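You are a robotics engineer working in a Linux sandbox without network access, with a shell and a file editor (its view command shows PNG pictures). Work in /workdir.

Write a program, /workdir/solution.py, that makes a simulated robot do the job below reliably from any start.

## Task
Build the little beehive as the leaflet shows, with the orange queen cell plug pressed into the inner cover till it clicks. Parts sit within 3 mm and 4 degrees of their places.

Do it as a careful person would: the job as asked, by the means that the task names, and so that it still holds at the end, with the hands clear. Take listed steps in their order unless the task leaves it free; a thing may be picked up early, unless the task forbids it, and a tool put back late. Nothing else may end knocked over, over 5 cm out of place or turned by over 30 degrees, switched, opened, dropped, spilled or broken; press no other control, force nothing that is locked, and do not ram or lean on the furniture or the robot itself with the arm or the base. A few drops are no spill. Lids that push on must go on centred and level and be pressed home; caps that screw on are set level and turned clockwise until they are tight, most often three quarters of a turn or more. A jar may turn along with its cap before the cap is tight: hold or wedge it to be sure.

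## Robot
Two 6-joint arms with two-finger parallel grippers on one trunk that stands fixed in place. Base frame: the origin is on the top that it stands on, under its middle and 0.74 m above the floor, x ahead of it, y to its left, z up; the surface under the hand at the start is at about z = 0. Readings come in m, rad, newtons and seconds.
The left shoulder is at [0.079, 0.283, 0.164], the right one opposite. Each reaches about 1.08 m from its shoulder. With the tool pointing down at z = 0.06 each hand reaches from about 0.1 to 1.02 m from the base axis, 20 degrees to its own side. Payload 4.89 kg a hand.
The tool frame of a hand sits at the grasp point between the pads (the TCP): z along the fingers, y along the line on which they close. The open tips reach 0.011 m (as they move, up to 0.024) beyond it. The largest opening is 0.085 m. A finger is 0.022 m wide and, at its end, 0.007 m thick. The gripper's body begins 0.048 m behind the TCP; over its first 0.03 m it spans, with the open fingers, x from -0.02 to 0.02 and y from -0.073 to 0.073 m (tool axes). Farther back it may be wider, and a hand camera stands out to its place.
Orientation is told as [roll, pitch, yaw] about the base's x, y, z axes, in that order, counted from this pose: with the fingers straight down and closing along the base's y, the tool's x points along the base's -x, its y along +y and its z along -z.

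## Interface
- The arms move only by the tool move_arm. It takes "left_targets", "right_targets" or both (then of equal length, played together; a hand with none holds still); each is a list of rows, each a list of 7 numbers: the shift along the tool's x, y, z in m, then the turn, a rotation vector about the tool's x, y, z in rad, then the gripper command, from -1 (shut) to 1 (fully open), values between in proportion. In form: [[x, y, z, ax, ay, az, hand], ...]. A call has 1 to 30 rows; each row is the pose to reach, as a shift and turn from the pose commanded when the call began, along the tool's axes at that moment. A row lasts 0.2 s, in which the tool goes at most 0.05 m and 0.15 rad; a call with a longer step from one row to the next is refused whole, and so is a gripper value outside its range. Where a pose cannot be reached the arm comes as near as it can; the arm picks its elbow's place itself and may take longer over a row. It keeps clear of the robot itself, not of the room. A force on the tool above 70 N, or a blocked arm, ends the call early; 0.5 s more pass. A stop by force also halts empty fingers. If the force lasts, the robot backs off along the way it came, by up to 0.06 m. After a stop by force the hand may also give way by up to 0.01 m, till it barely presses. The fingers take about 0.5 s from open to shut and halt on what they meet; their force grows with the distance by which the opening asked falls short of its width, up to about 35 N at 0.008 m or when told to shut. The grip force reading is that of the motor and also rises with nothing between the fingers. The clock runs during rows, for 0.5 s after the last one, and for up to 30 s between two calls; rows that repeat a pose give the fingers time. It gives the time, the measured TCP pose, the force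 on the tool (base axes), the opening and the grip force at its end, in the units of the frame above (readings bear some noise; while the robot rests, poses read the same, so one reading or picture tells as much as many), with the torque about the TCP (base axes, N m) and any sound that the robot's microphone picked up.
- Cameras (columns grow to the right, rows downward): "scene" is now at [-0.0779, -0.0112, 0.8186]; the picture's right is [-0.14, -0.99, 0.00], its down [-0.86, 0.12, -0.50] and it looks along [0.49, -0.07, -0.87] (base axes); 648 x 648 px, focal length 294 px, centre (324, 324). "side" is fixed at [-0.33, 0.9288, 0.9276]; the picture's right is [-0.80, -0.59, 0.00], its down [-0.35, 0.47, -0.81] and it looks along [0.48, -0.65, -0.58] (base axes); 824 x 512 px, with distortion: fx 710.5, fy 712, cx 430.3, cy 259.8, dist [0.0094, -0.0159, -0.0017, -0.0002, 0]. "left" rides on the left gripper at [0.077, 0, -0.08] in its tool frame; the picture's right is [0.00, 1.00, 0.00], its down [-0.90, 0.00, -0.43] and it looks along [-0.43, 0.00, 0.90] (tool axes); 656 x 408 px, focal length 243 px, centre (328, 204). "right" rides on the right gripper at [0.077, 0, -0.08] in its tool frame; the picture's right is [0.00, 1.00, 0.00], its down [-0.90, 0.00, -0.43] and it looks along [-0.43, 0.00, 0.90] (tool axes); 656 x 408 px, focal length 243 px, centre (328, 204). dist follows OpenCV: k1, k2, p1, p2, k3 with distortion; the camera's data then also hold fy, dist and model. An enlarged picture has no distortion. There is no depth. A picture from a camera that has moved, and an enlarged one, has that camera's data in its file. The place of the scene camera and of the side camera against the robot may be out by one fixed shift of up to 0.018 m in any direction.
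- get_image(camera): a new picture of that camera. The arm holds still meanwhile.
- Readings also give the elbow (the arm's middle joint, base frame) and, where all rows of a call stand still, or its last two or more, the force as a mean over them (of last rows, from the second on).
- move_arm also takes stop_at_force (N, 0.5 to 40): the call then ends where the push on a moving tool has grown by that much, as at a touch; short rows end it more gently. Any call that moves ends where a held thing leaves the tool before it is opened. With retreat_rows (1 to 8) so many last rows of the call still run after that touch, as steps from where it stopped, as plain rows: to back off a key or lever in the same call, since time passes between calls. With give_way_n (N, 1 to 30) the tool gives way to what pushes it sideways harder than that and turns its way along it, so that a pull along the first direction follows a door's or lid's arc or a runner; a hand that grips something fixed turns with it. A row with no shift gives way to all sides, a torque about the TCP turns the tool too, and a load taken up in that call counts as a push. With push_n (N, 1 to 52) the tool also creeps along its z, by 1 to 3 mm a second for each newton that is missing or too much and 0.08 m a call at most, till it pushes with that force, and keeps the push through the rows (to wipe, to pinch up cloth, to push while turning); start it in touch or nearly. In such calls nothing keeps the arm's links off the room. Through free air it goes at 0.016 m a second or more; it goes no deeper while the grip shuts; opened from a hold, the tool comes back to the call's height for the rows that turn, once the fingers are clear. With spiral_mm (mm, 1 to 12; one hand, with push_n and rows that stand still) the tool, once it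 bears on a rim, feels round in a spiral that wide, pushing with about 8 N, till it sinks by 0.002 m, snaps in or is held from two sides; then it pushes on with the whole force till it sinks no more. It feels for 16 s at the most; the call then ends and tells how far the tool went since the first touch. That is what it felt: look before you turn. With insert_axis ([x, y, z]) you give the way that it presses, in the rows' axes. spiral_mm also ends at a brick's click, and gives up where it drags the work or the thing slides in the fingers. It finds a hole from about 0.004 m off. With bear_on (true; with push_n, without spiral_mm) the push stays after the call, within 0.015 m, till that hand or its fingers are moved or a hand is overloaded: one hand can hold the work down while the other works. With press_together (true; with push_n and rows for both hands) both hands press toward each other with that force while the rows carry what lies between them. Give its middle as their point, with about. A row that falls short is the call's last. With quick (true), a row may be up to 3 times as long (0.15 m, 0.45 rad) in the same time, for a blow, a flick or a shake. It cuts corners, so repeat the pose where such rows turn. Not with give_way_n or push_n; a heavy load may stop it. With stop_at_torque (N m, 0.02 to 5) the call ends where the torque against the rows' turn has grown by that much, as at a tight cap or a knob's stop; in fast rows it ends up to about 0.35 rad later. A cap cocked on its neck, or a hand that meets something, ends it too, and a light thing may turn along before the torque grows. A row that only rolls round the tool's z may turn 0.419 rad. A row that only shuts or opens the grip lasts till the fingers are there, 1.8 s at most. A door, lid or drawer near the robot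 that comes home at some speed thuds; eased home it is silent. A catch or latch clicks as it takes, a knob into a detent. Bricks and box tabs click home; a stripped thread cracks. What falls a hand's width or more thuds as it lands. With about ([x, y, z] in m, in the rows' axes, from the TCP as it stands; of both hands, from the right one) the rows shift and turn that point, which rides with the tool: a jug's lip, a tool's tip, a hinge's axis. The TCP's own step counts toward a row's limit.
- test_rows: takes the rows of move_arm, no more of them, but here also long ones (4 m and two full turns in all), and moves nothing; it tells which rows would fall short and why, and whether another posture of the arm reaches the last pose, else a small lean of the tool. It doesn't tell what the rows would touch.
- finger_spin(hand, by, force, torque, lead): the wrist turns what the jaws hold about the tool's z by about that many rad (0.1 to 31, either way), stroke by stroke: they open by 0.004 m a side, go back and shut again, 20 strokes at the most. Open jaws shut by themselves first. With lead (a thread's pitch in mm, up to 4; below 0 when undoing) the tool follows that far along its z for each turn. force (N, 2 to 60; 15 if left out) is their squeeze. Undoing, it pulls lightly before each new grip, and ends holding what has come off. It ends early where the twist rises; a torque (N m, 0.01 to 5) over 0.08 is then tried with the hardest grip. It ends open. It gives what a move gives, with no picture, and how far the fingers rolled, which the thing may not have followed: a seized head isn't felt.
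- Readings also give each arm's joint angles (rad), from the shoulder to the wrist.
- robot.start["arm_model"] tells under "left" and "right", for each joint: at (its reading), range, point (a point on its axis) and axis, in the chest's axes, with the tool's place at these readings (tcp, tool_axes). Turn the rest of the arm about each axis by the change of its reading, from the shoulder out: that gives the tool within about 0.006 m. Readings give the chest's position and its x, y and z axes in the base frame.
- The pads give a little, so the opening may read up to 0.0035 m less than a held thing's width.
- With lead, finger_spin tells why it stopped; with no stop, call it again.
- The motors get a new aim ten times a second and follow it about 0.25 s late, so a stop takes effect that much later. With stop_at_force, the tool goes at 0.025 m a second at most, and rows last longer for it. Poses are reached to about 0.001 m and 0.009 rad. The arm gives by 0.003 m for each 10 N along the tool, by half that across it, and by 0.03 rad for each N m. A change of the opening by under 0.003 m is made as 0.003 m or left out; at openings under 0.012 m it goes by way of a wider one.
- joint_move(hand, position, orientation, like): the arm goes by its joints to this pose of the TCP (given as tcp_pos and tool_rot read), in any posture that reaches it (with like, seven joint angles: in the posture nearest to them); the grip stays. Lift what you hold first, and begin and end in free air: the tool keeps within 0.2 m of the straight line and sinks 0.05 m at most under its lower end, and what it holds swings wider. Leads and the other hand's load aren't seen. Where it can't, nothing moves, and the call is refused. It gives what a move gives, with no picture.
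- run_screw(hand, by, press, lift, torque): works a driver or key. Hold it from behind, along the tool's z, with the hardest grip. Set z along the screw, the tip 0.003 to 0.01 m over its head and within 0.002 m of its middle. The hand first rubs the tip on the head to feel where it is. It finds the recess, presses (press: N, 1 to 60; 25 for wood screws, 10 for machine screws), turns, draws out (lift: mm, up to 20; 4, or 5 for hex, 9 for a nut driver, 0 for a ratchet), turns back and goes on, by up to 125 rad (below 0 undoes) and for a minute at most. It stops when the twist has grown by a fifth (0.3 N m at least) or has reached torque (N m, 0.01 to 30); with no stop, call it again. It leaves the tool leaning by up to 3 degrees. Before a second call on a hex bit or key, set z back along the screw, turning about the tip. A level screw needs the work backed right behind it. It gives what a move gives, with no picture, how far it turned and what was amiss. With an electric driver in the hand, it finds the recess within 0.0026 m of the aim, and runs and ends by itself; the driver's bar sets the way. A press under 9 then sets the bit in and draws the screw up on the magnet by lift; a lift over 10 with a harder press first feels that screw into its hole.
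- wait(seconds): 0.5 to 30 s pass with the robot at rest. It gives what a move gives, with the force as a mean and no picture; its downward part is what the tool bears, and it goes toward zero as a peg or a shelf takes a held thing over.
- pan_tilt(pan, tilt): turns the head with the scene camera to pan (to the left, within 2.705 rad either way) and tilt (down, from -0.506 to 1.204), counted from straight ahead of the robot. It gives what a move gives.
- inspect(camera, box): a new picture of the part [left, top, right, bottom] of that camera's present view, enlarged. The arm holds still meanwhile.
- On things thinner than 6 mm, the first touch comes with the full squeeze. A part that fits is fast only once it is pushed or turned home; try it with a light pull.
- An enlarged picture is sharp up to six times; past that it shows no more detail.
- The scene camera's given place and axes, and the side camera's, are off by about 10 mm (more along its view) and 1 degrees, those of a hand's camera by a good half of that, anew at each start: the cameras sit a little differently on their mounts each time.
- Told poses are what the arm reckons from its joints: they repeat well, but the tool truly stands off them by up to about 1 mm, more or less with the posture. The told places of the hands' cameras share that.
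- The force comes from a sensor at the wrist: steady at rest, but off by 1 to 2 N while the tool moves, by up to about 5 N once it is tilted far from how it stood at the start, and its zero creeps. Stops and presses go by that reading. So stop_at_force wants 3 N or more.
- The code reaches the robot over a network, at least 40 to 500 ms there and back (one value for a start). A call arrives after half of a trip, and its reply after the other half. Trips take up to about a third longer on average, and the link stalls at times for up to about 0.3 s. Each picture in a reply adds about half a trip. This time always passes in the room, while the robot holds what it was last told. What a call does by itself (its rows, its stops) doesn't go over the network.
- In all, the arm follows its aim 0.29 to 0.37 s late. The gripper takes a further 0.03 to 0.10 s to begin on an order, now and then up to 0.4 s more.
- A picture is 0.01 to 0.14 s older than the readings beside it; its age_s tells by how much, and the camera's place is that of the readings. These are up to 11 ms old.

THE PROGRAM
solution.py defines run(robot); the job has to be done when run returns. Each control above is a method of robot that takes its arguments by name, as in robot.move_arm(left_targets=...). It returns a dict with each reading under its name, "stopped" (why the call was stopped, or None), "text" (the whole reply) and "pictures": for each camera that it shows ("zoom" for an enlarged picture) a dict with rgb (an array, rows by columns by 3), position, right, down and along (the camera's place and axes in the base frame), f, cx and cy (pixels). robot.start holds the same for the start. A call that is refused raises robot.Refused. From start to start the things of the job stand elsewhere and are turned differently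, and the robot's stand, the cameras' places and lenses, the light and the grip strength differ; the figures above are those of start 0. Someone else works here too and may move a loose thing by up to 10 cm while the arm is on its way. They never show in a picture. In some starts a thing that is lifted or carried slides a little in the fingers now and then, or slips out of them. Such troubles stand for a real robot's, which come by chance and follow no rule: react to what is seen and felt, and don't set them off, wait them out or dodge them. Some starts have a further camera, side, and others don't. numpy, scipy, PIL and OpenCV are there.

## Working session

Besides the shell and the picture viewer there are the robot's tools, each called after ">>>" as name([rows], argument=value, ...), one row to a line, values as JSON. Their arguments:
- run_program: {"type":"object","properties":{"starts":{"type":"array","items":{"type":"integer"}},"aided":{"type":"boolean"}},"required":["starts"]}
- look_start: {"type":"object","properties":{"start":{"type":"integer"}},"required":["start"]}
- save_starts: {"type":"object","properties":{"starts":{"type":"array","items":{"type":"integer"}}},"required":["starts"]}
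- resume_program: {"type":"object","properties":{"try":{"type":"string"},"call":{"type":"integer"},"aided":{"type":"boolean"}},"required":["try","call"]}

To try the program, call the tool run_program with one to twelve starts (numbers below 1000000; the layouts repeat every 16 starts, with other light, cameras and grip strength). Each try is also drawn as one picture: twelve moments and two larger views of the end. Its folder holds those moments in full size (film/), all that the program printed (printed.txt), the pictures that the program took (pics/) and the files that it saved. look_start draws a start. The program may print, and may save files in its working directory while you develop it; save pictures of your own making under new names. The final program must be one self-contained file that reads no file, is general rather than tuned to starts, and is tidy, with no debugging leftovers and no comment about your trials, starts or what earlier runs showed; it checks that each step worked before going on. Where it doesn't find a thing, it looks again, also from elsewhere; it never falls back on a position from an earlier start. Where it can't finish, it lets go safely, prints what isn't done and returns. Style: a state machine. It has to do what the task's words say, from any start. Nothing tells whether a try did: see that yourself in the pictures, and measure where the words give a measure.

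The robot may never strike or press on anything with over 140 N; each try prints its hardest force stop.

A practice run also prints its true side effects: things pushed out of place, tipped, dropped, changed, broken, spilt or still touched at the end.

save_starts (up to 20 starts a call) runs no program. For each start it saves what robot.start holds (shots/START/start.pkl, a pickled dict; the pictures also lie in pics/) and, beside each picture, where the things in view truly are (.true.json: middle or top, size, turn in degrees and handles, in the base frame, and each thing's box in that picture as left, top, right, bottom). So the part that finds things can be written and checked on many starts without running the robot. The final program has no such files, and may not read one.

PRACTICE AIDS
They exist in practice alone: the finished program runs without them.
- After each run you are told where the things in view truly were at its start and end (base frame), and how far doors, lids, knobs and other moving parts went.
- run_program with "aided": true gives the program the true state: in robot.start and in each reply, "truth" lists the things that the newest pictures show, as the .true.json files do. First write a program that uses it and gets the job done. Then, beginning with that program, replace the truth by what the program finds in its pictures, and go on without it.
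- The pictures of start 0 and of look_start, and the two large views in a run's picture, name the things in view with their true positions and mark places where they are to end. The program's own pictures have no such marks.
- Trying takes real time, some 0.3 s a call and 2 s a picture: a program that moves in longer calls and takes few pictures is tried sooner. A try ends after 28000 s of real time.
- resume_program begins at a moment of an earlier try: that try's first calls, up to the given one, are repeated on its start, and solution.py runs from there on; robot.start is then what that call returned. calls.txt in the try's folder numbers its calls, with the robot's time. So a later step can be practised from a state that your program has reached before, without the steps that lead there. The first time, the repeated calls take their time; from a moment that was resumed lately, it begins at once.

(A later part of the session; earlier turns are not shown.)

```bash
cd /workdir; cat src/65_survey* src/70_grips*
```

```text
# ---------------------------------------------------------------- keeping track of where things are

TABLE_CORNERS = np.array(list(itertools.product((0.0, 0.75), (-0.65, 0.65), (0.0, 0.2))))
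RACKS = {'board rack': ('vent board', 'side board', 'side board', 'entrance board'), 'frame rack': ('frame',) * 3}
LIKELY, GOOD, SURE = 0.56, 0.66, 0.78
SNUG = np.array([0.0007, 0.0007, 0.0003, 0.004, 0.004, 0.008])
SEARCH_ORDER = ('leaflet', 'roof', 'feeder', 'side board', 'entrance board', 'vent board', 'cover', 'frame', 'plug')


def convincing(agreement, least):
    return agreement.shown > 0.25 and agreement.edges > (least if agreement.colours > 0.2 else SURE)


def squared_up(plug):
    """The same pose of a plug, rolled about its own axis till its x axis points up or, if it stands, ahead."""
    row = 2 if abs(plug[2, 2]) < 0.8 else 0
    return plug @ turn(z=math.atan2(plug[row, 1], plug[row, 0]))


def better(*fits):
    return max((fit for fit in fits if fit[0]), key=lambda fit: fit[1].score)


def by_its_landing_board(floor, views):
    """The pose of the hive floor, turned end for end if the views show its landing board at the other end."""
    return max((floor.where, floor.where @ turn(z=math.pi)), key=lambda where: Agreement(floor.at(where), views, []).score)


def by_its_hole(cover, views, others):
    """The pose of a cover, turned end for end if the views show its dark hole at the other end."""
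    evidence = 0.0
    for view in views:
        height = COVER_TOP if apply(inverse(cover.where), view.where[:3, 3])[2] > 0 else 0
        for end in (1, -1):
            spots = np.array([(end * HOLE_X + x, y, height) for x, y in ((0, 0), (0, 16), (0, -16))]) * MM
            if view.in_sight(cover.shape, cover.where, spots, others).all():
                columns, rows = np.round(view.project(apply(cover.where, spots))[0]).astype(int).T
                middle, *beside = view.tones[rows, columns].mean(axis=1)
                evidence += end * (np.clip(min(beside) - middle, 0, 0.5) - 0.2)
    return cover.where if evidence >= 0 else cover.where @ turn(z=math.pi)


class Surveyor:
    """Finds the hive and the loose things, and measures them again when asked."""

    def __init__(self, eyes, arms, room, random):
        self.eyes, self.arms, self.room, self.random = eyes, arms, room, random
        self.hive = None

    def get_bearings(self):
        """Finds the hive and uses it to learn how the cameras sit; gives the views that this took."""
        self.room.level = 0.15
        self.room.least_pan = {hand: min(arm.joints[0], REST[0]) - 0.005 for hand, arm in self.arms.items()}
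        self._find_hive()
        y = self.hive.middle[1]
        self.room.side_walls = (min(y - 0.66, -0.5), max(y + 0.66, 0.5))
        views = []
        for arm in self.arms.values():
            views += self._calibrate_hand(arm, np.array([0.03, 0.03, 0.03, 0.03, 0.03, 0.05]) * LEVEL / (30 if views else 1))
        self.arms['left'].settle()
        if not calibrate(self.eyes.scene, [self.eyes.take(self.eyes.scene, self.hive.corners)], self.hive, np.full(6, 1e-5), self.random):
            raise Setback('the scene camera does not show the hive where the hands saw it')
        return views

    def _find_hive(self):
        rest_both(self.arms)
        self.arms['left'].settle()
        views = [self.eyes.take(self.eyes.scene, TABLE_CORNERS)]
        leaflet = find('leaflet', views, [], self.random)[0]
        self.room.things = [leaflet] if leaflet else []
        for arm in [None, *self.arms.values()] * 2:
            if arm and self.eyes.go_and_see(arm, np.array([[0.3, 0, 0.05], [0.5, 0, 0.05]]), likeness(views), (0.4, 0.5)):
                arm.settle()
                views.append(self.eyes.take(arm.camera))
            self.hive, agreement = find('floor', views[-1:], self.room.things, self.random)
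            if self.hive and agreement.edges > 0.45 and agreement.colours > 0.3:
                self.room.things.append(self.hive)
                return
        raise Setback('the hive floor is not to be seen')

    def _calibrate_hand(self, arm, spread):
        views = []
        for wanted in (5, 7, 9):
            for _ in range(wanted - len(views)):
                if self.eyes.go_and_see(arm, samples(self.hive), likeness(views), (0.29, 0.36)):
                    arm.settle()
                    views.append(self.eyes.take(arm.camera))
            if calibrate(arm.camera, views[-6:], self.hive, spread, self.random) >= 4:
                self.hive.where = by_its_landing_board(self.hive, views)
                arm.rest()
                return views
        raise Setback(f'the pictures of the {arm.hand} hand do not agree on the hive')

    def survey(self, kinds, views=()):
        """Accounts for the hive and for loose things of these kinds, looking again wherever one is in doubt."""
        wanted, views = collections.Counter([*kinds, 'leaflet']), list(views)
        rest_both(self.arms)
        self.arms['left'].settle()
        middle = self.hive.middle[1]
        for side in (1, -1):
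            region = np.array(list(itertools.product((0.02, 0.62), (middle - side * 0.1, middle + side * 0.5), (0, 0.12))))
            views.append(self.eyes.take(self.eyes.scene, region))
        for arm in self.arms.values():
            views += self._look_at(np.array([0.27, middle + SIDES[arm.hand] * 0.25, 0.04]), 0.18, views, arm)
        self.locate_hive(views)
        for _ in range(6):
            doubts = self._take_stock(wanted, views)
            if not doubts:
                break
            for spot, radius in doubts[:2]:
                views += self._look_at(spot, radius, views)
        self._add_racks()
        self.room.level, self.room.least_pan = 0.0, dict.fromkeys(SIDES, JOINT_LOW[0])

    def _look_at(self, spot, radius, earlier, arm=None):
        """New views of a ball, from a place where no camera has been yet."""
        points = spot + radius * self.random.uniform(-1, 1, (60, 3)) * (1, 1, 0.3)
        points[:, 2] = np.maximum(points[:, 2], 0.005)
        arms = sorted(self.arms.values(), key=lambda arm: -SIDES[arm.hand] * spot[1] + self.random.normal() * 0.08)
        for arm in [arm] if arm else arms:
            if not arm.load and self.eyes.go_and_see(arm, points, likeness(earlier), (0.22 + radius / 2, 0.32 + radius / 2)):
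                arm.settle()
                return [self.eyes.take(arm.camera, points, 0.06)]
        return []

    def _loose(self):
        loads = [arm.load for arm in self.arms.values()]
        return [thing for thing in self.room.all_but(self.hive, *loads) if thing.kind not in RACKS]

    def _take_stock(self, wanted, views):
        """Checks the known things and searches for the missing ones; gives balls in which to look for those still missing."""
        rejected = self._weed(views)
        for fallen in (False, True):
            for kind in SEARCH_ORDER:
                for _ in range(wanted[kind] - sum(thing.kind == kind for thing in self.room.things)):
                    thing, agreement = find(kind, views, self.room.things, self.random, fallen and kind != 'leaflet')
                    if thing and agreement.score > 0:
                        self.room.things.append(thing)
            rejected = self._weed(views)
            if wanted <= collections.Counter(['leaflet'] + [thing.kind for thing in self.room.things]):
                return []
        return [(thing.middle, thing.shape.radius + 0.03) for thing in rejected[:1]] + [(self._least_seen_spot(views), 0.15)]

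    def _weed(self, views):
        """Fits the loose things to the views, and takes those out of the room that the views do not bear out."""
        rejected = []
        for thing in self._loose():
            others = self.room.all_but(thing)
            near = [view for view in views if view.shows(samples(thing)).mean() > 0.2]
            adjust([(thing, near, *freedom(thing.kind, 0.005))], (0.003, 0.002), others)
            if not convincing(Agreement(thing, near, others), 0.4 if thing.kind == 'leaflet' else LIKELY):
                self.room.things.remove(thing)
                rejected.append(thing)
            elif thing.kind == 'cover':
                thing.where = by_its_hole(thing, near, others)
        return rejected

    def _least_seen_spot(self, views):
        spots = self.random.uniform((0.0, -0.5, 0.01), (0.68, 0.5, 0.01), (600, 3)) + (0, self.hive.middle[1], 0)
        spots = spots[self.room.gaps(np.c_[spots, np.zeros(len(spots))]) > 0.005]
        sharpness = sum((view.shows(spots) & self.room.unhidden(view.where[:3, 3], spots))
                        * view.focal / np.linalg.norm(spots - view.where[:3, 3], axis=1) for view in views)
        return spots[np.argmin(sharpness)]

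    def _add_racks(self):
        """The racks have the table's colour, so they are placed by the parts that stand in them."""
        for rack, kinds in RACKS.items():
            standing = [thing for thing in self._loose() if thing.kind in kinds and thing.where[2, 2] > 0.95 and thing.where[2, 3] < 0.015]
            feet = np.array([thing.where[:2, 3] for thing in standing])
            if len(standing) == len(kinds) and np.ptp(feet, axis=0).max() < 0.16 and all(thing.kind != rack for thing in self.room.things):
                self.room.things.append(Thing(rack, shift(*feet.mean(axis=0)) @ turn(z=yaw_of(standing[0].where))))

    def locate_hive(self, views):
        """Measures the hive anew, searching round its last place if it is no longer there."""
        others = self.room.all_but(self.hive)
        views = [view for view in views if view.shows(samples(self.hive)).mean() > 0.15]
        fit, agreement = best_fit(self.hive, [self.hive.where], views, others, *freedom('floor', 0.003))
        for reach in (0.012, 0.05):
            if agreement.edges < GOOD:
                fit, agreement = refind(fit, views, others, *freedom('floor', reach), self.random)
        if not convincing(agreement, LIKELY):
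            raise Setback('the hive is not where it was')
        self.hive.where = fit.where

    def measure(self, thing, views, pivot, spread, seat=None):
        """Measures a thing anew: near its last pose first, then farther and farther from it.

        If it ought to sit in a seat, any other pose has to agree clearly better with the views to be believed.
        """
        others, loose = self.room.all_but(thing), thing in self._loose()
        fit, agreement = refind(thing, views, others, pivot, spread, self.random)
        if seat is not None:
            seated = best_fit(thing, [seat], views, others, pivot, SNUG)
            fit, agreement = seated if seated[1].edges > max(GOOD, agreement.edges - 0.08) else (fit, agreement)
        for wider in (2, 4):
            if agreement.edges < SURE:
                fit, agreement = better((fit, agreement), refind(fit, views, others, pivot, wider * spread, self.random))
        for fallen in (False, True):
            if agreement.edges < SURE and loose:
                fit, agreement = better((fit, agreement), find(thing.kind, views, others, self.random, fallen))
        if not convincing(agreement, GOOD if loose else LIKELY):
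            if loose:
                self.room.things.remove(thing)
            raise Setback(f'the {thing.kind} is not where it was')
        thing.where = by_its_hole(fit, views, others) if thing.kind == 'cover' else fit.where

    def measure_hold(self, arm, views):
        """Measures how far a load has slid and swung between the pads."""
        round_grip = arm.load.kind in ('cover', 'plug')
        spread = np.array([0.008, 0.0007, 0.008, 0.012, 0.1, 0.06 if round_grip else 0.012])
        self.measure(arm.load, views, inverse(arm.hold) @ shift(z=0.012), spread)
        arm.hold = inverse(arm.tool) @ arm.load.where


# ---------------------------------------------------------------- grips, and choosing among them

Grip = collections.namedtuple('Grip', 'tool width opening release flaw')
Plan = collections.namedtuple('Plan', 'cost arm thing grip')
X, Y = np.eye(3)[:2]
LEANS = (0, -15, 15, -30, 30, -45, 45, -60, 60)
APPROACH, HOVER, HANDOVER = 0.07, 0.172, 3.0
PLUG_PROUD = 0.008


def pinches(rims, inward, across, width, depth, play=10, release=7, leans=LEANS, flaw=0.0):
    """Grips that close along `across` and reach inward from points on a part's rim; the first point is the best.

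    Sizes are in mm and leans in degrees. Each finger stands off by `play` on its way in and by `release` on its way out.
    """
    axes = pose(rotation=np.c_[np.cross(across, inward), across, inward])
    grips = []
    for rim, lean, flip in itertools.product(np.array(rims, float), leans, (0, math.pi)):
        reach = (depth / 2 - 11 * abs(math.sin(lean * DEG))) / math.cos(lean * DEG) * MM - tip_of(width * MM)
        tool = shift(*(rim + inward * depth / 2) * MM) @ axes @ turn(y=lean * DEG) @ shift(z=reach) @ turn(z=flip)
        grips.append(Grip(tool, width * MM, (width + 2 * play) * MM, (width + 2 * release) * MM,
                          flaw + np.linalg.norm(rim - rims[0]) / 45 + abs(lean) / 45))
    return grips


def board_grips(kind):
    half = SHAPES[kind].high[0] / MM
    along, few = [x for x in (0, -20, 20, -40, 40, -80, 80) if abs(x) < half], (0, -35, 35)
    grips = pinches([(x, 0, BOARD_HEIGHT) for x in along], -UP, Y, 8, 36)
    grips += pinches([(x, 0, BOARD_HEIGHT) for x in along], -UP, Y, 8, 20, play=4, leans=few, flaw=1.5)
    grips += pinches([(x, 0, 0) for x in (0, -40, 40)], UP, Y, 8, 24, leans=few, flaw=1)
    for side in (-1, 1):
        grips += pinches([(side * half, 0, z) for z in (60, 25, 90)], -side * X, Y, 8, 22, leans=few, flaw=1)
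        if kind != 'side board':
            grips += pinches([(x, 4 * side, 114) for x in (0, -40, 40)], -side * Y, X, 16, 7, 4, 4, (0,), flaw=2)
    return grips


def hanging_grips(kind):
    """Grips for the parts that hang by a top bar."""
    frame, few = kind == 'frame', (0, -35, 35)
    grips = []
    for depth, flaw in ((30, 0), (24, 0.2)) if frame else ((20, 0),):
        grips += pinches([(0, y, FRAME_HEIGHT) for y in (0, -20, 20, -40, 40)], -UP, X, 22, depth, 6, 3, flaw=flaw)
    width = 16 if frame else 30
    grips += pinches([(0, y, 0) for y in (0, -35, 35)], UP, X, width, 22, leans=few, flaw=1)
    for side in (-1, 1):
        grips += pinches([(0, side * 60, z) for z in (50, 22)], -side * Y, X, width, 22, leans=few, flaw=1)
        if frame:
            grips += pinches([(11 * side, y, 94) for y in (0, -30, 30)], -side * X, UP, 12, 7.5, 6, 6, (0, -12, 12), flaw=2)
            grips += pinches([(8 * side, y, 4) for y in (0, -30, 30)], -side * X, UP, 8, 5, 6, 6, (0,), flaw=3)
        else:
            grips += pinches([(15 * side, y, 38) for y in (0, -25, 25)], -side * X, UP, 76, 11, 4, 4, (0,), flaw=2)
        grips += [grip for end in (-1, 1) for grip in pinches([(11 * side, 71 * end, 94)], -side * X, UP, 12, 19, 6, 6, (0,), flaw=3)]
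    return grips


def cover_grips():
    grips = []
    for angle in np.arange(12) * math.pi / 12:
        across = math.cos(angle) * X + math.sin(angle) * Y
        grips += pinches([(0, 0, KNOB_TOP)], -UP, across, 22, 14, leans=(0, -15, 15, -30, 30))
    for side in (-1, 1):
        grips += pinches([(x, 79 * side, 9) for x in (0, -50, 50)], -side * Y, UP, 6, 15, leans=(0, -30, 30), flaw=1)
        grips += pinches([(109 * side, y, 9) for y in (0, -40, 40)], -side * X, UP, 6, 22, leans=(0, -30, 30), flaw=2)
    return grips


def roof_grips():
    grips = pinches([(x, 0, HANDLE_TOP) for x in (0, -12, 12)], -UP, Y, 18, 19, leans=LEANS[:7])
    grips += pinches([(0, 0, HANDLE_TOP)], -UP, X, 70, 19, 7, 7, LEANS[:5], flaw=1)
    for side in (-1, 1):
        grips += pinches([(x, 86 * side, 0) for x in (0, -50, 50)], UP, Y, 6, 30, leans=(0, -30, 30), flaw=1)
        grips += pinches([(116 * side, y, 0) for y in (0, -40, 40)], UP, X, 6, 30, leans=(0, -30, 30), flaw=1.5)
    return grips


def plug_grips():
    """Pinches across the head, and across the stem for a plug that has to change hands."""
    grips = []
    for height, width, slants, flaw in ((37, 22, (45, 30, 60, 15, 0, 68, 75, 82, 90), 0), (14, 9.5, (90, 120, 150, 180), 5)):
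        for roll, slant, flip in itertools.product(np.arange(8) * math.pi / 4, slants, (0, math.pi)):
            tool = (shift(z=height * MM) @ turn(z=roll) @ turn(y=math.pi - slant * DEG)
                    @ shift(z=5.5 * MM - tip_of(width * MM)) @ turn(z=flip))
            grips.append(Grip(tool, width * MM, (width + 18) * MM, (width + 12) * MM, flaw + abs(slant - slants[0]) / 60))
    return grips


GRIPS = {**{kind: board_grips(kind) for kind in ('vent board', 'side board', 'entrance board')},
         'frame': hanging_grips('frame'), 'feeder': hanging_grips('feeder'),
         'cover': cover_grips(), 'roof': roof_grips(), 'plug': plug_grips()}


def way_in(tool):
    return np.array([tool @ shift(z=-APPROACH * share) for share in (1, 0.5, 0.2, 0)])


def way_down(kind, seat, held_at):
    """Tool poses from the hover down to where a part is let go, and on along the hand's way out."""
    tool = shift(z=PLUG_PROUD * (kind == 'plug')) @ seat @ held_at
    drop = HOVER - seat[2, 3] - PLUG_PROUD * (kind == 'plug')
    return np.array([shift(z=drop * share) @ tool for share in (1, 0.5, 0.15)] + list(way_in(tool)[::-1]))


class Planner:
    """Chooses hands, grips and handovers. It avoids tool poses at which something has gone wrong."""

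    def __init__(self, room, random):
        self.room, self.random, self.mishaps = room, random, []

    def tightness(self, arm, tools, opening, skip=(), other=None, give=0.004):
        """A cost for leading a hand through some poses: the less room, the higher. Loose things may give a little."""
        joints = joints_for(arm.hand, tools)
        if not (np.isfinite(joints).all() and np.abs(joints - joints[0]).max() < 1.2):
            return math.inf
        upper, rest, hand, arms = self.room.slack(arm.hand, joints, opening, None, skip, other).min(axis=0)
        if min(upper, rest, hand + give, arms - 0.003) < 0:
            return math.inf
        if other is None and SIDES[arm.hand] * tools[0][1, 3] < 0:
            if next(arm.other.refuges(whole_arm(arm.hand, joints[[0, -1]], opening)), None) is None:
                return math.inf
        leeway = np.minimum(joints - JOINT_LOW, JOINT_HIGH - joints).min()
        repeats = sum(min(1.0, 0.08 / (3 * distance + angle / 4 + 1e-3)) for culprit, mishap in self.mishaps if culprit is arm
                      for distance, angle in [apart(mishap, tools[-1])])
        return (np.interp(hand, (-0.004, 0, 0.001, 0.003), (6, 1, 0.2, 0)) + np.interp(min(upper, rest), (0, 0.015), (0.5, 0))
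                + np.interp(leeway, (0, 0.12), (0.5, 0)) + repeats)

    def picking(self, arm, thing, grip):
        tool = thing.where @ grip.tool
        if arm.other.load is thing:
            giver = whole_arm(arm.other.hand, arm.other.joints, arm.other.grip.release)
            return self.tightness(arm, way_in(tool), grip.opening, other=giver)
        cost = self.tightness(arm, way_in(tool), grip.opening)
        if cost < math.inf:
            cost += self.tightness(arm, [shift(z=rise) @ tool for rise in (0.025, 0.05)], grip.width, skip=[thing])
        return cost

    def seating(self, arm, thing, grip, seat):
        way = way_down(thing.kind, seat, grip.tool)
        cost = self.tightness(arm, way[:4], grip.width, [thing], give=0)
        return max(cost, self.tightness(arm, way[3:], grip.release, [thing], give=0.001)) if cost < math.inf else cost

    def placing(self, arm, thing, grip, seats):
        """The cost of seating a thing that is held by a grip, and the best of the seats."""
        joints = joints_for(arm.hand, seats @ grip.tool)
        options = [(0.3 * np.linalg.norm((row - REST)[3:] * JOINT_LEVER[3:]), seat) for row, seat in zip(joints, seats) if np.isfinite(row).all()]
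        return cheapest(options, functools.partial(self.seating, arm, thing, grip)) or (math.inf, None)

    def burden(self, thing):
        """A cost for a thing that lies under another."""
        lifted = np.array([surface_balls(thing.shape, shift(z=rise) @ thing.where) for rise in (0.008, 0.016, 0.028, 0.04)])
        racks = [other for other in self.room.things if other.kind in RACKS]
        return np.interp(self.room.gaps(lifted, [thing] + racks).min(), (-0.003, -0.001), (8, 0))

    def takers(self, kind, grip):
        """The grips by which the other hand could take a thing that one hand holds by this grip."""
        def solid(opening):
            return np.vstack([hand_balls(round(opening / MM))[::2], rod((0, 0, -0.15), (0, 0, -0.25), 0.06)])

        giver = balls_at(grip.tool[None], solid(grip.release))[0]
        return [taker for taker in GRIPS[kind]
                if gap_between(balls_at(way_in(taker.tool)[::3], solid(taker.opening)), giver).min() > 0.006]

    def onward(self, thing, seats):
        """A function that tells what it costs to get a thing from a hand's grip to its seat, through other hands if need be."""
        known = {}

        def direct(arm, grip):
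            if (arm, id(grip)) not in known:
                known[arm, id(grip)] = self.placing(arm, thing, grip, seats)[0]
            return known[arm, id(grip)]

        def cost(arm, grip, handovers=True):
            if direct(arm, grip) < math.inf or not handovers:
                return direct(arm, grip)
            after = cheapest([(taker.flaw, taker) for taker in self.takers(thing.kind, grip)], functools.partial(direct, arm.other))
            return HANDOVER + min(after[0] if after else math.inf, HANDOVER + 2)

        return cost

    def pick(self, things, arms, seats, preference):
        """The best way to take one of some things that are alike; None if no hand can take any."""
        onward, options = self.onward(things[0], seats), []
        for thing in things:
            grips, base = GRIPS[thing.kind], self.burden(thing) + preference(thing)
            for arm in arms:
                joints = joints_for(arm.hand, thing.where @ np.array([grip.tool for grip in grips]))
                effort = 0.3 * np.linalg.norm((joints - REST) * JOINT_LEVER, axis=1) + 7 * max(0, -SIDES[arm.hand] * thing.middle[1])
                options += [(base + grip.flaw + cost, arm, thing, grip) for grip, cost in zip(grips, effort) if np.isfinite(cost)]
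        for handovers in (False, True):
            def surcharge(arm, thing, grip):
                cost = self.picking(arm, thing, grip)
                return cost + onward(arm, grip, handovers) if cost < math.inf else cost

            choice = cheapest(options, surcharge)
            if choice and (handovers or choice[0] - preference(choice[2]) < 2 * HANDOVER):
                return Plan(*choice)
        return None

    def meeting(self, giver, seats):
        """Joints at which a hand can offer its load to the other; None if there are none."""
        thing, taker, count = giver.load, giver.other, 6000
        places = self.random.uniform((0.28, -0.2, 0.3), (0.52, 0.2, 0.48), (count, 3))
        poses = from_twist(np.c_[places, Rotation.random(count, self.random).as_rotvec()]) @ shift(*-thing.shape.middle)
        offers = joints_for(giver.hand, poses @ giver.grip.tool)
        poses, offers = poses[np.isfinite(offers[:, 0])], offers[np.isfinite(offers[:, 0])]
        lever = (poses[:, :3, :3] @ (thing.shape.middle - apply(giver.grip.tool, (0, 0, 0.015))))
        strain = 8 * np.linalg.norm(lever[:, :2], axis=1) + 4 * np.maximum(0, lever[:, 2]) + np.linalg.norm((offers - REST) * JOINT_LEVER, axis=1)
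        onward = self.onward(thing, seats)

        @functools.cache
        def offering(k):
            spare = self.room.slack(giver.hand, offers[k], giver.width, giver.load_balls, [thing])[0]
            return whole_arm(giver.hand, offers[k], giver.grip.release) if (spare >= (0, 0.01, 0.04, 0.04)).all() else None

        def surcharge(grip, choices):
            efforts = strain + np.linalg.norm((joints_for(taker.hand, poses @ grip.tool) - REST) * JOINT_LEVER, axis=1)
            for k in np.argsort(efforts)[:min(12, np.isfinite(efforts).sum())]:
                if offering(k) is not None and self.tightness(taker, way_in(poses[k] @ grip.tool), grip.opening, skip=[thing], other=offering(k)) < 0.4:
                    choices.append(offers[k])
                    return 0.5 * efforts[k] + onward(taker, grip)
            return math.inf

        choice = cheapest([(grip.flaw, grip, []) for grip in self.takers(thing.kind, giver.grip)], surcharge)
        return choice[2][0] if choice else None
```

```bash
cd /workdir; cat src/80_job*; cat dev/rec.py dev/trace.py
```

```text
# ---------------------------------------------------------------- the job, as a state machine

MOST_SETBACKS, MOST_STATES_PER_STEP = 7, 90


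class Job:
    """Each state is a method that gives the next state. A setback leads to `recover`."""

    def __init__(self, robot):
        self.robot, self.random, self.room = robot, np.random.default_rng(0), Room()
        readings = dict(robot.start)
        self.arms = {hand: Arm(robot, hand, readings, self.room, self.random) for hand in SIDES}
        for hand, arm in self.arms.items():
            arm.other = self.arms[OTHER[hand]]
        self.eyes = Eyes(robot, self.arms, self.room, self.random)
        self.surveyor = Surveyor(self.eyes, self.arms, self.room, self.random)
        self.planner = Planner(self.room, self.random)
        self.done = self.setbacks = self.states = self.jams = self.presses = 0
        self.plan = self.seat = self.picked_at = None
        self.oriented = False

    def run(self):
        state = self.get_bearings
        while state:
            self.states += 1
            try:
                state = state()
            except (Setback, self.robot.Refused) as setback:
                print(f'Setback: {setback}')
                self.setbacks += 1
                state = self.recover
            if state and (self.setbacks > MOST_SETBACKS or self.states > MOST_STATES_PER_STEP):
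                state = self.give_up()

    @property
    def step(self):
        return STEPS[self.done]

    @property
    def hive(self):
        return self.surveyor.hive

    @property
    def seats(self):
        return self.hive.where @ self.step.variants

    @property
    def holder(self):
        return next((arm for arm in self.arms.values() if arm.load), None)

    # ---- states

    def get_bearings(self):
        views = self.surveyor.get_bearings()
        self.oriented = True
        self.surveyor.survey([step.kind for step in STEPS], views)
        return self.choose

    def choose(self):
        """Ticks off a part that sits in its place, or decides how to take the next one."""
        if self.done == len(STEPS):
            return self.finish
        things = [thing for thing in self.room.things if thing.kind == self.step.kind]
        for thing in things:
            aside, above, angle = self._misfit(thing)
            if thing.kind == 'plug' and aside < 0.008 and above < 0.022 and angle < 20 * DEG:
                self.plan = Plan(0, None, thing, None)
                return self._tick_off(thing) if self.presses > 1 and above < 0.003 else self.press
            if math.hypot(aside, above) < 0.0027 and angle < 3.5 * DEG:
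                return self._tick_off(thing)
        if not things:
            raise Setback(f'the {self.step.name} is not to be seen')
        if self.step.kind == 'plug':
            things[0].where = squared_up(things[0].where)
        self.plan = self.planner.pick(things, self.arms.values(), self.seats, lambda thing: -20 * self._on_hive(thing))
        if self.plan is None:
            raise Setback(f'no hand can take the {self.step.name} as it lies')
        return self.reach

    def reach(self):
        """Brings the open hand before the part and makes sure that the part is still there."""
        _, arm, thing, grip = self.plan
        way = way_in(thing.where @ grip.tool)
        if not arm.other.load:
            self._post_watcher(arm, thing, grip, self.planner.placing(arm, thing, grip, self.seats)[1], way)
        self._go(arm, way[0], grip.opening)
        before = thing.at(thing.where)
        views = self.eyes.views_of(samples(thing), 0.035)
        if arm.other.load:
            self.surveyor.measure_hold(arm.other, views)
        else:
            self.surveyor.measure(thing, views, *freedom(thing.kind, 0.006))
        if thing.kind == 'plug' and not arm.other.load:
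            thing.where = squared_up(thing.where)
        if np.linalg.norm(thing.corners - before.corners, axis=1).max() > 0.008 or self.planner.picking(arm, thing, grip) > self.plan.cost + 21:
            return self.take_over if arm.other.load else self.choose
        return self.grasp

    def grasp(self):
        _, arm, thing, grip = self.plan
        way = way_in(thing.where @ grip.tool)
        arm.line(way[0])
        arm.line(way[1], 0.012)
        if arm.line(way[-1], 0.004, stop_at_force=TOUCH):
            if apart(arm.tool, way[-1])[0] > 0.004:
                self._back_out(arm, way[-1], f'the fingers met something on their way to the {self.step.name}')
            arm.line(arm.tool @ shift(z=-0.001))
        held_at = grip.tool @ shift(z=(inverse(way[-1]) @ arm.tool)[2, 3])
        arm.set_opening(0)
        if not -0.0045 < arm.width - grip.width < 0.003:
            arm.set_opening(max(grip.opening, min(WIDEST, arm.width + 0.008)))
            self._back_out(arm, way[-1], f'the fingers did not close on the {self.step.name}')
        arm.load, arm.hold, arm.grip = thing, inverse(held_at), grip._replace(tool=held_at)
        if arm.other.load:
            self._let_go(arm.other)
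            return self.carry
        self.picked_at = thing.where
        return self.lift

    def lift(self):
        """Lifts the part straight up, over the tops of the others if the arm has the room."""
        arm = self.holder
        tools = np.array([shift(z=rise) @ arm.tool for rise in np.arange(0.01, max(0.03, HOVER - arm.load.bottom), 0.01)])
        joints = joints_for(arm.hand, tools)
        possible = np.isfinite(joints[:, 0])
        possible[possible] = (self.room.slack(arm.hand, joints[possible], arm.width, None, [arm.load], arm.other.balls) > (0, 0, 0, 0.01)).all(axis=1)
        possible[:4] = True
        tools = tools[:np.argmin([*possible, False])]
        arm.follow([*tools[:3], *tools[3:][::-2][::-1]])
        return self.carry

    def carry(self):
        """Takes the part over its place, with the other hand's camera watching."""
        arm = self.holder
        self.seat = self.planner.placing(arm, arm.load, arm.grip, self.seats)[1]
        if self.seat is None:
            return self.offer
        self._post_watcher(arm, arm.load, arm.grip, self.seat)
        self._go(arm, way_down(arm.load.kind, self.seat, arm.grip.tool)[0])
        return self.align

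    def offer(self):
        """Holds the part out to the other hand, since this grip cannot seat it."""
        arm = self.holder
        joints = self.planner.meeting(arm, self.seats)
        if joints is None:
            raise Setback(f'the {self.step.name} cannot change hands')
        arm.other.rest()
        self._go(arm, links(arm.hand, joints)[-1][0])
        self.eyes.go_and_see(arm.other, samples(arm.load), askance(arm.load.middle, arm.tool[:3, 1]))
        self.surveyor.measure_hold(arm, self.eyes.views_of(samples(arm.load), 0.05))
        return self.take_over

    def take_over(self):
        arm = self.holder
        self.plan = self.planner.pick([arm.load], [arm.other], self.seats, lambda thing: 0)
        return self.reach if self.plan else self.offer

    def align(self):
        """Measures the part against the hive and corrects, till little is left to correct."""
        arm = self.holder
        self._measure_load(arm)
        self.seat = self._nearest_seat(arm.load)
        hover = way_down(arm.load.kind, self.seat, arm.grip.tool)[0]
        distance, angle = apart(arm.tool, hover)
        if angle > 60 * DEG or self.planner.seating(arm, arm.load, arm.grip, self.seat) == math.inf:
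            return self.carry
        arm.line(hover, 0.02)
        return self.align if distance > 0.02 or angle > 7 * DEG else self.lower

    def lower(self):
        """Lowers the part by feel; one that stops short is lifted and aligned again."""
        arm, plug = self.holder, self.step.kind == 'plug'
        goal = way_down(arm.load.kind, self.seat, arm.grip.tool)[3]
        if self.jams:
            goal = shift(*self.random.normal(size=2) * 0.0004 * min(self.jams, 3)) @ goal
        heights = [arm.tool[2, 3] - goal[2, 3]]
        while heights[-1] > (0.001 if plug else -0.006):
            bottom = heights[-1] + self.seat[2, 3]
            heights.append(heights[-1] - (0.0025 if 0.125 < bottom < 0.15 or heights[-1] < 0.03 else 0.005))
        arm.follow([shift(z=height) @ goal for height in heights[1:]], stop_at_force=TOUCH + 2 * min(self.jams, 3))
        if arm.tool[2, 3] - goal[2, 3] > (0.008 if plug else 0.003):
            self._measure_load(arm)
            if self._misfit(arm.load)[1] > {'plug': PLUG_PROUD + 0.008, 'cover': 0.003}.get(self.step.kind, 0.003 + 0.005 * (self.jams > 0)):
                self.jams += 1
                arm.line(shift(z=HOVER - arm.load.bottom) @ arm.tool, 0.01)
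                return self.align
        return self.release

    def release(self):
        arm = self.holder
        self.plan, self.presses = Plan(0, arm, arm.load, arm.grip), 0
        self._let_go(arm)
        return self.check

    def press(self):
        """Presses the plug with the tips of the shut fingers till it clicks."""
        plug, options = self.plan.thing, []
        flush = self.hive.where @ self.step.seat @ shift(z=PLUG_TOP * MM)
        for arm, yaw, lean in itertools.product(self.arms.values(), np.arange(12) * math.pi / 6, (0, 10, 20)):
            tool = flush @ turn(z=yaw) @ turn(y=lean * DEG) @ FINGERS_DOWN @ shift(z=-tip_of(0))
            joints = joints_for(arm.hand, tool)[0]
            if np.isfinite(joints).all():
                options.append((lean / 5 + np.linalg.norm((joints - arm.joints) * JOINT_LEVER), arm, tool))
        choice = cheapest(options, lambda arm, tool: self.planner.tightness(arm, [shift(z=0.05) @ tool, tool], 0, skip=[plug]))
        if choice is None:
            raise Setback('no hand can press the plug')
        _, arm, tool = choice
        self._go(arm, shift(z=0.05) @ tool, 0)
        arm.line(shift(z=self._misfit(plug)[1] + 0.008) @ tool, 0.01)
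        for force in (22, 36):
            arm.line(shift(z=-0.018) @ tool, 0.002, stop_at_force=force)
            clicked = arm.heard_click
            arm.line(shift(z=0.006) @ arm.tool)
            if clicked:
                break
        self.presses += 1
        following = self._tick_off(plug) if clicked else self.check
        arm.line(shift(z=0.07) @ tool)
        arm.set_opening(WIDEST)
        return following

    def check(self):
        """Measures the part that has just been let go."""
        thing = self.plan.thing
        views = self.eyes.views_of(samples(thing, self.hive))
        self.surveyor.locate_hive(views)
        self.surveyor.measure(thing, views, *freedom(thing.kind, 0.006), self._nearest_seat(thing))
        return self.choose

    def recover(self):
        """Looks at everything again and goes on from what is found."""
        if not self.oriented:
            return self.get_bearings
        if self.done == len(STEPS):
            return self.finish
        self.surveyor.survey([step.kind for step in STEPS[self.done:]])
        return self.carry if self.holder else self.choose

    def finish(self):
        if not rest_both(self.arms):
            raise Setback('the hands cannot get clear')
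        print('The hive is built.')

    def give_up(self):
        """Puts down what is held, takes the hands clear and tells what is left."""
        for action in (self._put_back, functools.partial(rest_both, self.arms)):
            try:
                action()
            except (Setback, self.robot.Refused) as setback:
                print(f'Setback: {setback}')
        print('Not done:', ', '.join(step.name for step in STEPS[self.done:]) or 'taking the hands clear')

    # ---- helpers of the states

    def _nearest_seat(self, thing):
        return min(self.seats, key=lambda seat: apart(seat, thing.where)[1])

    def _misfit(self, thing):
        """How far a thing is beside and above the present step's place, and how far it is turned from it."""
        seat = self._nearest_seat(thing)
        offset = thing.middle - apply(seat, thing.shape.middle)
        angle = math.acos(min(1.0, thing.where[2, 2])) if thing.kind == 'plug' else apart(seat, thing.where)[1]
        return math.hypot(*offset[:2]), offset[2], angle

    def _on_hive(self, thing):
        return self.hive.shape.box.depth(apply(inverse(self.hive.where), thing.middle * (1, 1, 0) + (0, 0, 0.05))) < 0

    def _tick_off(self, thing):
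        print(f'In place: {self.step.name}')
        self.room.things.remove(thing)
        self.done += 1
        self.hive.shape = hive_shape(STEPS[:self.done])
        self.setbacks = self.states = self.jams = 0
        self.planner.mishaps.clear()
        return self.choose

    def _go(self, arm, tool, opening=None):
        """Travels to a tool pose. If need be the other arm makes way, and this one draws back first to let it."""
        joints = joints_for(arm.hand, tool)[0]
        if np.isfinite(joints).all():
            if arm.travel(joints, opening):
                return
            for retreat in (False, True):
                if retreat:
                    arm.rest()
                if (arm.other.load or arm.other.make_way(joints)) and arm.travel(joints, opening):
                    return
        self.planner.mishaps += [(arm, tool)] * 3
        raise Setback(f'the {arm.hand} arm finds no way')

    def _post_watcher(self, arm, thing, grip, seat, way=()):
        """Takes the other hand out of this one's way, to where it sees the part over the hive from the side."""
        down = way_down(thing.kind, seat, grip.tool)[::3] if seat is not None else []
        joints = joints_for(arm.hand, [*down, *way[::3]])
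        clear_of = whole_arm(arm.hand, joints[np.isfinite(joints[:, 0])], grip.opening)
        if seat is None:
            self.eyes.go_and_see(arm.other, samples(thing), likeness([]), clear_of=clear_of)
            return
        hovering = thing.at(down[0] @ inverse(grip.tool))
        self.eyes.go_and_see(arm.other, samples(hovering, self.hive), askance(hovering.middle, down[0][:3, 1]), (0.3, 0.42),
                             np.vstack([clear_of, surface_balls(thing.shape, hovering.where)]), whole_arm(arm.hand, joints[0], grip.width))

    def _measure_load(self, arm):
        views = self.eyes.views_of(samples(arm.load, self.hive))
        self.surveyor.measure_hold(arm, views)
        self.surveyor.locate_hive(views)
        arm.grip = arm.grip._replace(tool=inverse(arm.hold))

    def _back_out(self, arm, tool, reason):
        self.planner.mishaps.append((arm, tool))
        arm.line(tool @ shift(z=-APPROACH), 0.012)
        raise Setback(reason)

    def _let_go(self, arm):
        arm.load = None
        arm.set_opening(arm.grip.release)
        arm.line(arm.tool @ shift(z=-APPROACH), 0.012)

    def _put_back(self):
        arm = self.holder
        if arm:
            joints = joints_for(arm.hand, shift(z=0.06) @ self.picked_at @ arm.grip.tool)[0]
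            if np.isfinite(joints).all():
                arm.travel(joints)
            arm.line(shift(z=-arm.load.bottom - 0.005) @ arm.tool, 0.004, stop_at_force=TOUCH)
            self._let_go(arm)


def run(robot):
    Job(robot).run()
import pickle, time
class Rec:
    """dev only: logs every call and reply"""
    def __init__(s,robot):
        s._r=robot; s.start=robot.start; s.Refused=robot.Refused; s.log=[('start',{},s._slim(robot.start))]
    def _slim(s,r):
        d={k:v for k,v in r.items() if k!='pictures'}
        d['pictures']={n:{k:(v if k!='rgb' else cv2.imencode('.png',v)[1].tobytes()) for k,v in c.items()} for n,c in r.get('pictures',{}).items()}
        return d
    def __getattr__(s,n):
        f=getattr(s._r,n)
        def g(**kw):
            try: r=f(**kw)
            except s.Refused as e:
                s.log.append((n,kw,{'refused':str(e)})); raise
            s.log.append((n,kw,s._slim(r))); return r
        return g
    def save(s): pickle.dump(s.log,open('log.pkl','wb'))


# ---- dev only: record everything
import pickle, time, traceback
def run(robot):
    R=Rec(robot); EV=[]; VS={}; TR=[]; job=None
    def now(): return len(R.log)-1
    def snap(): return dict(things=[(t.kind,t.where.copy()) for t in job.room.things],done=job.done,fix={c.name:c.fix.copy() for c in job.eyes.cameras},cast={c.name:c.table_colour for c in job.eyes.cameras})
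    take=Eyes.take
    def take2(s,*a,**k):
        v=take(s,*a,**k); v.idx=now(); VS[v.idx]=(v.camera.name,v.told,v.body.astype(np.float32)); return v
    Eyes.take=take2
    def event(name,describe):
        f=getattr(Surveyor,name)
        def g(s,*a):
            e=dict(name=name,at=now(),before=snap(),**describe(s,*a)); EV.append(e); t0=time.process_time()
            try: return f(s,*a)
            except Setback: e['failed']=True; raise
            finally: e['after']=snap(); e['cpu']=time.process_time()-t0
        setattr(Surveyor,name,g)
    event('measure',lambda s,t,v,p,sp,seat=None:dict(k=s.room.things.index(t),views=[x.idx for x in v],pivot=p,spread=sp,seat=seat))
    event('locate_hive',lambda s,v:dict(views=[x.idx for x in v]))
    event('_take_stock',lambda s,w,v:dict(views=[x.idx for x in v],wanted=w))
    def state(name):
        f=getattr(Job,name)
        def g(s):
            t0=time.process_time(); i=now(); x=''
            try: return f(s)
            except Exception as e: x='!! '+str(e)[:150]; raise
            finally:
                p=s.plan
                if name in('choose','take_over') and p and p.grip and p.cost: x+=f' {p.thing.kind} {p.arm.hand} cost {p.cost:.1f} flaw {p.grip.flaw:.1f} w {p.grip.width*1e3:.0f}'
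                TR.append((name,s.done,i+1,now(),round(time.process_time()-t0,1),x))
        setattr(Job,name,g)
    for n in 'get_bearings choose reach grasp lift carry offer take_over align lower release press check recover finish give_up'.split():
        if hasattr(Job,n): state(n)
    try:
        job=Job(R)
        if 'dev_hook' in globals(): dev_hook(job)
        job.run()
    except Exception: print(traceback.format_exc()[-900:])
    finally:
        R.save(); pickle.dump(dict(EV=EV,VS=VS,TR=TR),open('events.pkl','wb'))
        print('calls',now(),'cpu %.0f'%time.process_time())
```

```bash
cd /workdir; cat dev/ev.py dev/evshow.py dev/lib.py | head -220; ls runs | tail -30; df -h . | tail -1
```

```text
# ev.py run_dir [tr|ev] [from step]: analysis of a recorded run against the truth
exec(open('/workdir/dev/lib.py').read())
class Run:
        s.path=path; s.L=pickle.load(open(path+'/log.pkl','rb')); d=pickle.load(open(path+'/events.pkl','rb')); s.EV,s.VS,s.TR=d['EV'],d['VS'],d['TR']
        s.cams={n:Camera(n,pic(s.L[0][2]['pictures'][n])) for n in('scene','left','right')}
    def setup(s,snap):
        for n,c in s.cams.items(): c.fix=snap['fix'][n].copy(); c.table_colour=snap['cast'][n]
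        things=[Thing(k,w.copy()) for k,w in snap['things']]
        for t in things:
            if t.kind=='floor': t.shape=hive_shape(STEPS[:snap['done']])
        return things
    def view(s,i):
        name,told,body=s.VS[i]; c=list(s.L[i][2]['pictures'].values())[0]
        v=View(s.cams[name],pic(c),told,body.astype(float)); v.idx=i; return v
    def truth(s,idxs):
        T={}
        for i in idxs:
            tr=s.L[i][2].get('truth') or []
            if isinstance(tr,dict): tr=tr.get('things',tr)
            for t in tr: T[(t['name'],tuple(np.round(t['centre'],2)))]=t
        return list(T.values())
if __name__=='__main__':
    r=Run(sys.argv[1]); mode=sys.argv[2] if len(sys.argv)>2 else 'tr'; lo=int(sys.argv[3]) if len(sys.argv)>3 else 0; hi=int(sys.argv[4]) if len(sys.argv)>4 else 99
    if mode=='tr':
        line='';last=None; normal='choose choose reach grasp lift carry align lower release check'.split()
        by=collections.defaultdict(list)
        for x in r.TR: by[x[1]].append(x)
        r.TR=[x for d in by for x in by[d] if len(sys.argv)>3 or len(by[d])>12+3*(d==9) or any('!!' in y[5] or y[4]>6 for y in by[d] if y[0]!='get_bearings')]
        for n,d,a,b,cpu,x in r.TR:
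            if not lo<=d<=hi: continue
            if d!=last: print(line); line=f'[{d}]'; last=d
            line+=f' {n}:{a}'+(f'({cpu}s)' if cpu>1.5 else '')+(f'<{x.strip()}>' if x else '')
        print(line)
    else:
        for j,e in enumerate(r.EV):
            if not lo<=e['before']['done']<=hi: continue
            T=r.truth(e['views']); A=r.setup(e['before' if e.get('failed') else 'after']); B=r.setup(e['before'])
            cams=''.join(r.VS[i][0][0] for i in e['views'])
            if e['name']=='measure':
                k=e['k']; t=A[k]; V=[r.view(i) for i in e['views']]; ag=Agreement(t,V,[o for o in A if o is not t])
                print(j,e['at'],t.kind,cams,'FAILED' if e.get('failed') else '','err',against_truth(t,T),'was',np.round(against_truth(B[k],T),1) if T and against_truth(B[k],T) is not None else None,'e%.2f c%.2f s%.2f'%(ag.edges,ag.colours,ag.shown))
            elif e['name']=='locate_hive' and mode=='all':
                t=[t for t in A if t.kind=='floor'][0]; print(j,e['at'],'hive',cams,'FAILED' if e.get('failed') else '',against_truth(Thing('floor',t.where),T))
            elif e['name']=='_take_stock':
                print(j,e['at'],'stock',cams,'cpu %.1f'%e['cpu'],collections.Counter(t.kind for t in A).total())
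                if mode=='all':
                    V=[r.view(i) for i in e['views']]
                    for t in A:
                        if t.kind in RACKS or t.kind=='floor': continue
                        ag=Agreement(t,V,[o for o in A if o is not t]); print('    ',t.kind,against_truth(t,T),'e%.2f c%.2f s%.2f'%(ag.edges,ag.colours,ag.shown))
# evshow.py run_dir event_index [half-size mm] [scale]: crops of an event's views round its thing, with and without the fitted edges
exec(open('/workdir/dev/ev.py').read().split("if __name__")[0])
def crops(r,j,half=0.04,size=330,which='after',k=None):
    e=r.EV[j]; A=r.setup(e['before' if e.get('failed') else which]); t=A[e['k'] if k is None else k]; ims=[[],[]]
    for i in e['views'][-4:]:
        v=r.view(i); px,loc=v.project(t.middle); h=half*v.focal/loc[2]; sc=size/(2*h)
        M=np.array([[sc,0,-(px[0]-h)*sc],[0,sc,-(px[1]-h)*sc]])
        im=cv2.warpAffine(v.rgb,M,(size,size),flags=cv2.INTER_CUBIC); ims[0].append(im[:,:,::-1].copy())
        for o in A:
            if np.linalg.norm(o.middle-t.middle)>0.25 or o.kind in RACKS: continue
            E=Edges(v,o.shape,o.where,[x for x in A if x is not o],0.002,3000)
            for u in E.pixels@M[:,:2].T+M[:,2]: cv2.circle(im,(int(round(u[0]*16)),int(round(u[1]*16))),12,(0,255,0) if o is t else (0,200,255),-1,cv2.LINE_AA,4)
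        ims[1].append(im[:,:,::-1])
    return ims
if __name__=='__main__':
    r=Run(sys.argv[1]); half=float(sys.argv[3])*MM if len(sys.argv)>3 else 0.04
    ims=crops(r,int(sys.argv[2]),half,int(sys.argv[4]) if len(sys.argv)>4 else 330); mosaic(ims[0]+ims[1],len(ims[0]))
# dev: load final modules + helpers to read logs
import pickle,glob,sys,time,os
_upto=globals().get('UPTO','99')
for _f in sorted(glob.glob('/workdir/src/*.py')):
    if os.path.basename(_f)[:2]<=_upto: exec(compile(open(_f).read(),_f,'exec'))
np.set_printoptions(precision=2,suppress=True,linewidth=200)
if 'Thing' not in globals():
    class Thing:
        def __init__(s,kind,where): s.kind=kind; s.shape=SHAPES.get(kind); s.where=where
def pic(c):
    c=dict(c); c['rgb']=cv2.imdecode(np.frombuffer(c['rgb'],np.uint8),1); return c
def tool_of(r,h): return pose(r[h+'_tcp_pos'],Rotation.from_euler('xyz',r[h+'_tool_rot']).as_matrix())@FINGERS_DOWN
def body_of(r): return np.vstack([b[0] for h in SIDES for b in body_balls(h,np.delete(r[h+'_joint angles'],2),r[h+'_width'])]+[MAST])
def log_views(path,cams):
    L=pickle.load(open(path+'/log.pkl','rb')); last={}; out={}
    for i,(n,kw,r) in enumerate(L):
        if 'left_tcp_pos' in r: last=r
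        if n in('get_image','inspect') and 'pictures' in r:
            out[i]=(lambda c=list(r['pictures'].values())[0],cam=kw['camera'],last=last: View(cams[cam],pic(c),body_of(last)),kw['camera'],last,r)
    return L,out
def draw(v,things,sc=1,col=(0,255,0)):
    im=cv2.resize(v.rgb,None,fx=sc,fy=sc,interpolation=cv2.INTER_CUBIC).copy()
    for t in things:
        e=Edges(v,t.shape,t.where,[o for o in things if o is not t],0.002,2000)
        for u in (e.pixels+0.5)*sc-0.5: cv2.circle(im,(int(round(u[0]*16)),int(round(u[1]*16))),8,col,-1,cv2.LINE_AA,4)
    return im[:,:,::-1]
def mosaic(ims,n,path='/workdir/tmp/a.png',sc=1):
    H=max(i.shape[0] for i in ims);W=max(i.shape[1] for i in ims); m=np.zeros((H*((len(ims)+n-1)//n),W*n,3),np.uint8)
    for k,i in enumerate(ims): m[k//n*H:k//n*H+i.shape[0],k%n*W:k%n*W+i.shape[1]]=i
    cv2.imwrite(path,cv2.resize(m,None,fx=sc,fy=sc,interpolation=cv2.INTER_AREA))
def six(T): return twist(T)*[1e3,1e3,1e3,1/DEG,1/DEG,1/DEG]
def shot_truth(s):
    import json
    T={}
    for f in glob.glob(f'/workdir/shots/{s}/pics/*.true.json'):
        j=json.load(open(f))
        for t in (j['things'] if isinstance(j,dict) else j): T[(t['name'],tuple(t['centre']))]=t
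    return list(T.values())
KINDS={'hive floor':'floor','blue side board':'side board','yellow entrance board':'entrance board','white vent board':'vent board','wax frame':'frame','fondant feeder':'feeder','inner cover':'cover','hive roof':'roof','queen cell plug':'plug','beehive leaflet':'leaflet'}
def true_things(T,maxtilt=2):
    out=[]
    for t in T:
        k=KINDS.get(t['name'])
        if k is None: continue
        if k=='plug': continue
        if t['tilt']>maxtilt: continue
        m=SHAPES[k].middle*[0,1,1] if k!='leaflet' else np.array([0,0,.1325])
        out.append(Thing(k,shift(*t['centre'])@turn(z=t['yaw']*DEG)@shift(*-m)))
    return out
def against_truth(t,T):
    """errors (mm of middle, deg of yaw or tilt) against the nearest true thing of that kind"""
    C=[x for x in T if KINDS.get(x['name'])==t.kind]
    if not C: return None
    m=t.middle if t.kind!='leaflet' else apply(t.where,[0,0,.1325])
    if t.kind=='plug': m=apply(t.where,[0,0,.021])
    x=min(C,key=lambda x:np.linalg.norm(np.array(x['centre'])-m)); e=(m-x['centre'])/MM
    tilt=math.acos(np.clip(t.where[2,2],-1,1))/DEG; per=360 if t.kind in('floor','cover') else 90 if t.kind=='cell block' else 180
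    dy=(yaw_of(t.where)/DEG-x['yaw']+per/2)%per-per/2 if x['tilt']<20 else 0
    return np.r_[e,dy,tilt-x['tilt']]
008_start3
009_start0
010_start3
011_start10
011_start3
011_start4
012_start101
012_start102
012_start103
012_start104
012_start105
012_start107
012_start108
012_start109
012_start110
012_start96
012_start97
012_start98
013_start113
013_start115
013_start116
013_start117
013_start119
013_start121
013_start122
013_start123
013_start124
013_start125
013_start126
013_start127
/dev/vda        252G  5.8G   76G   8% /
```

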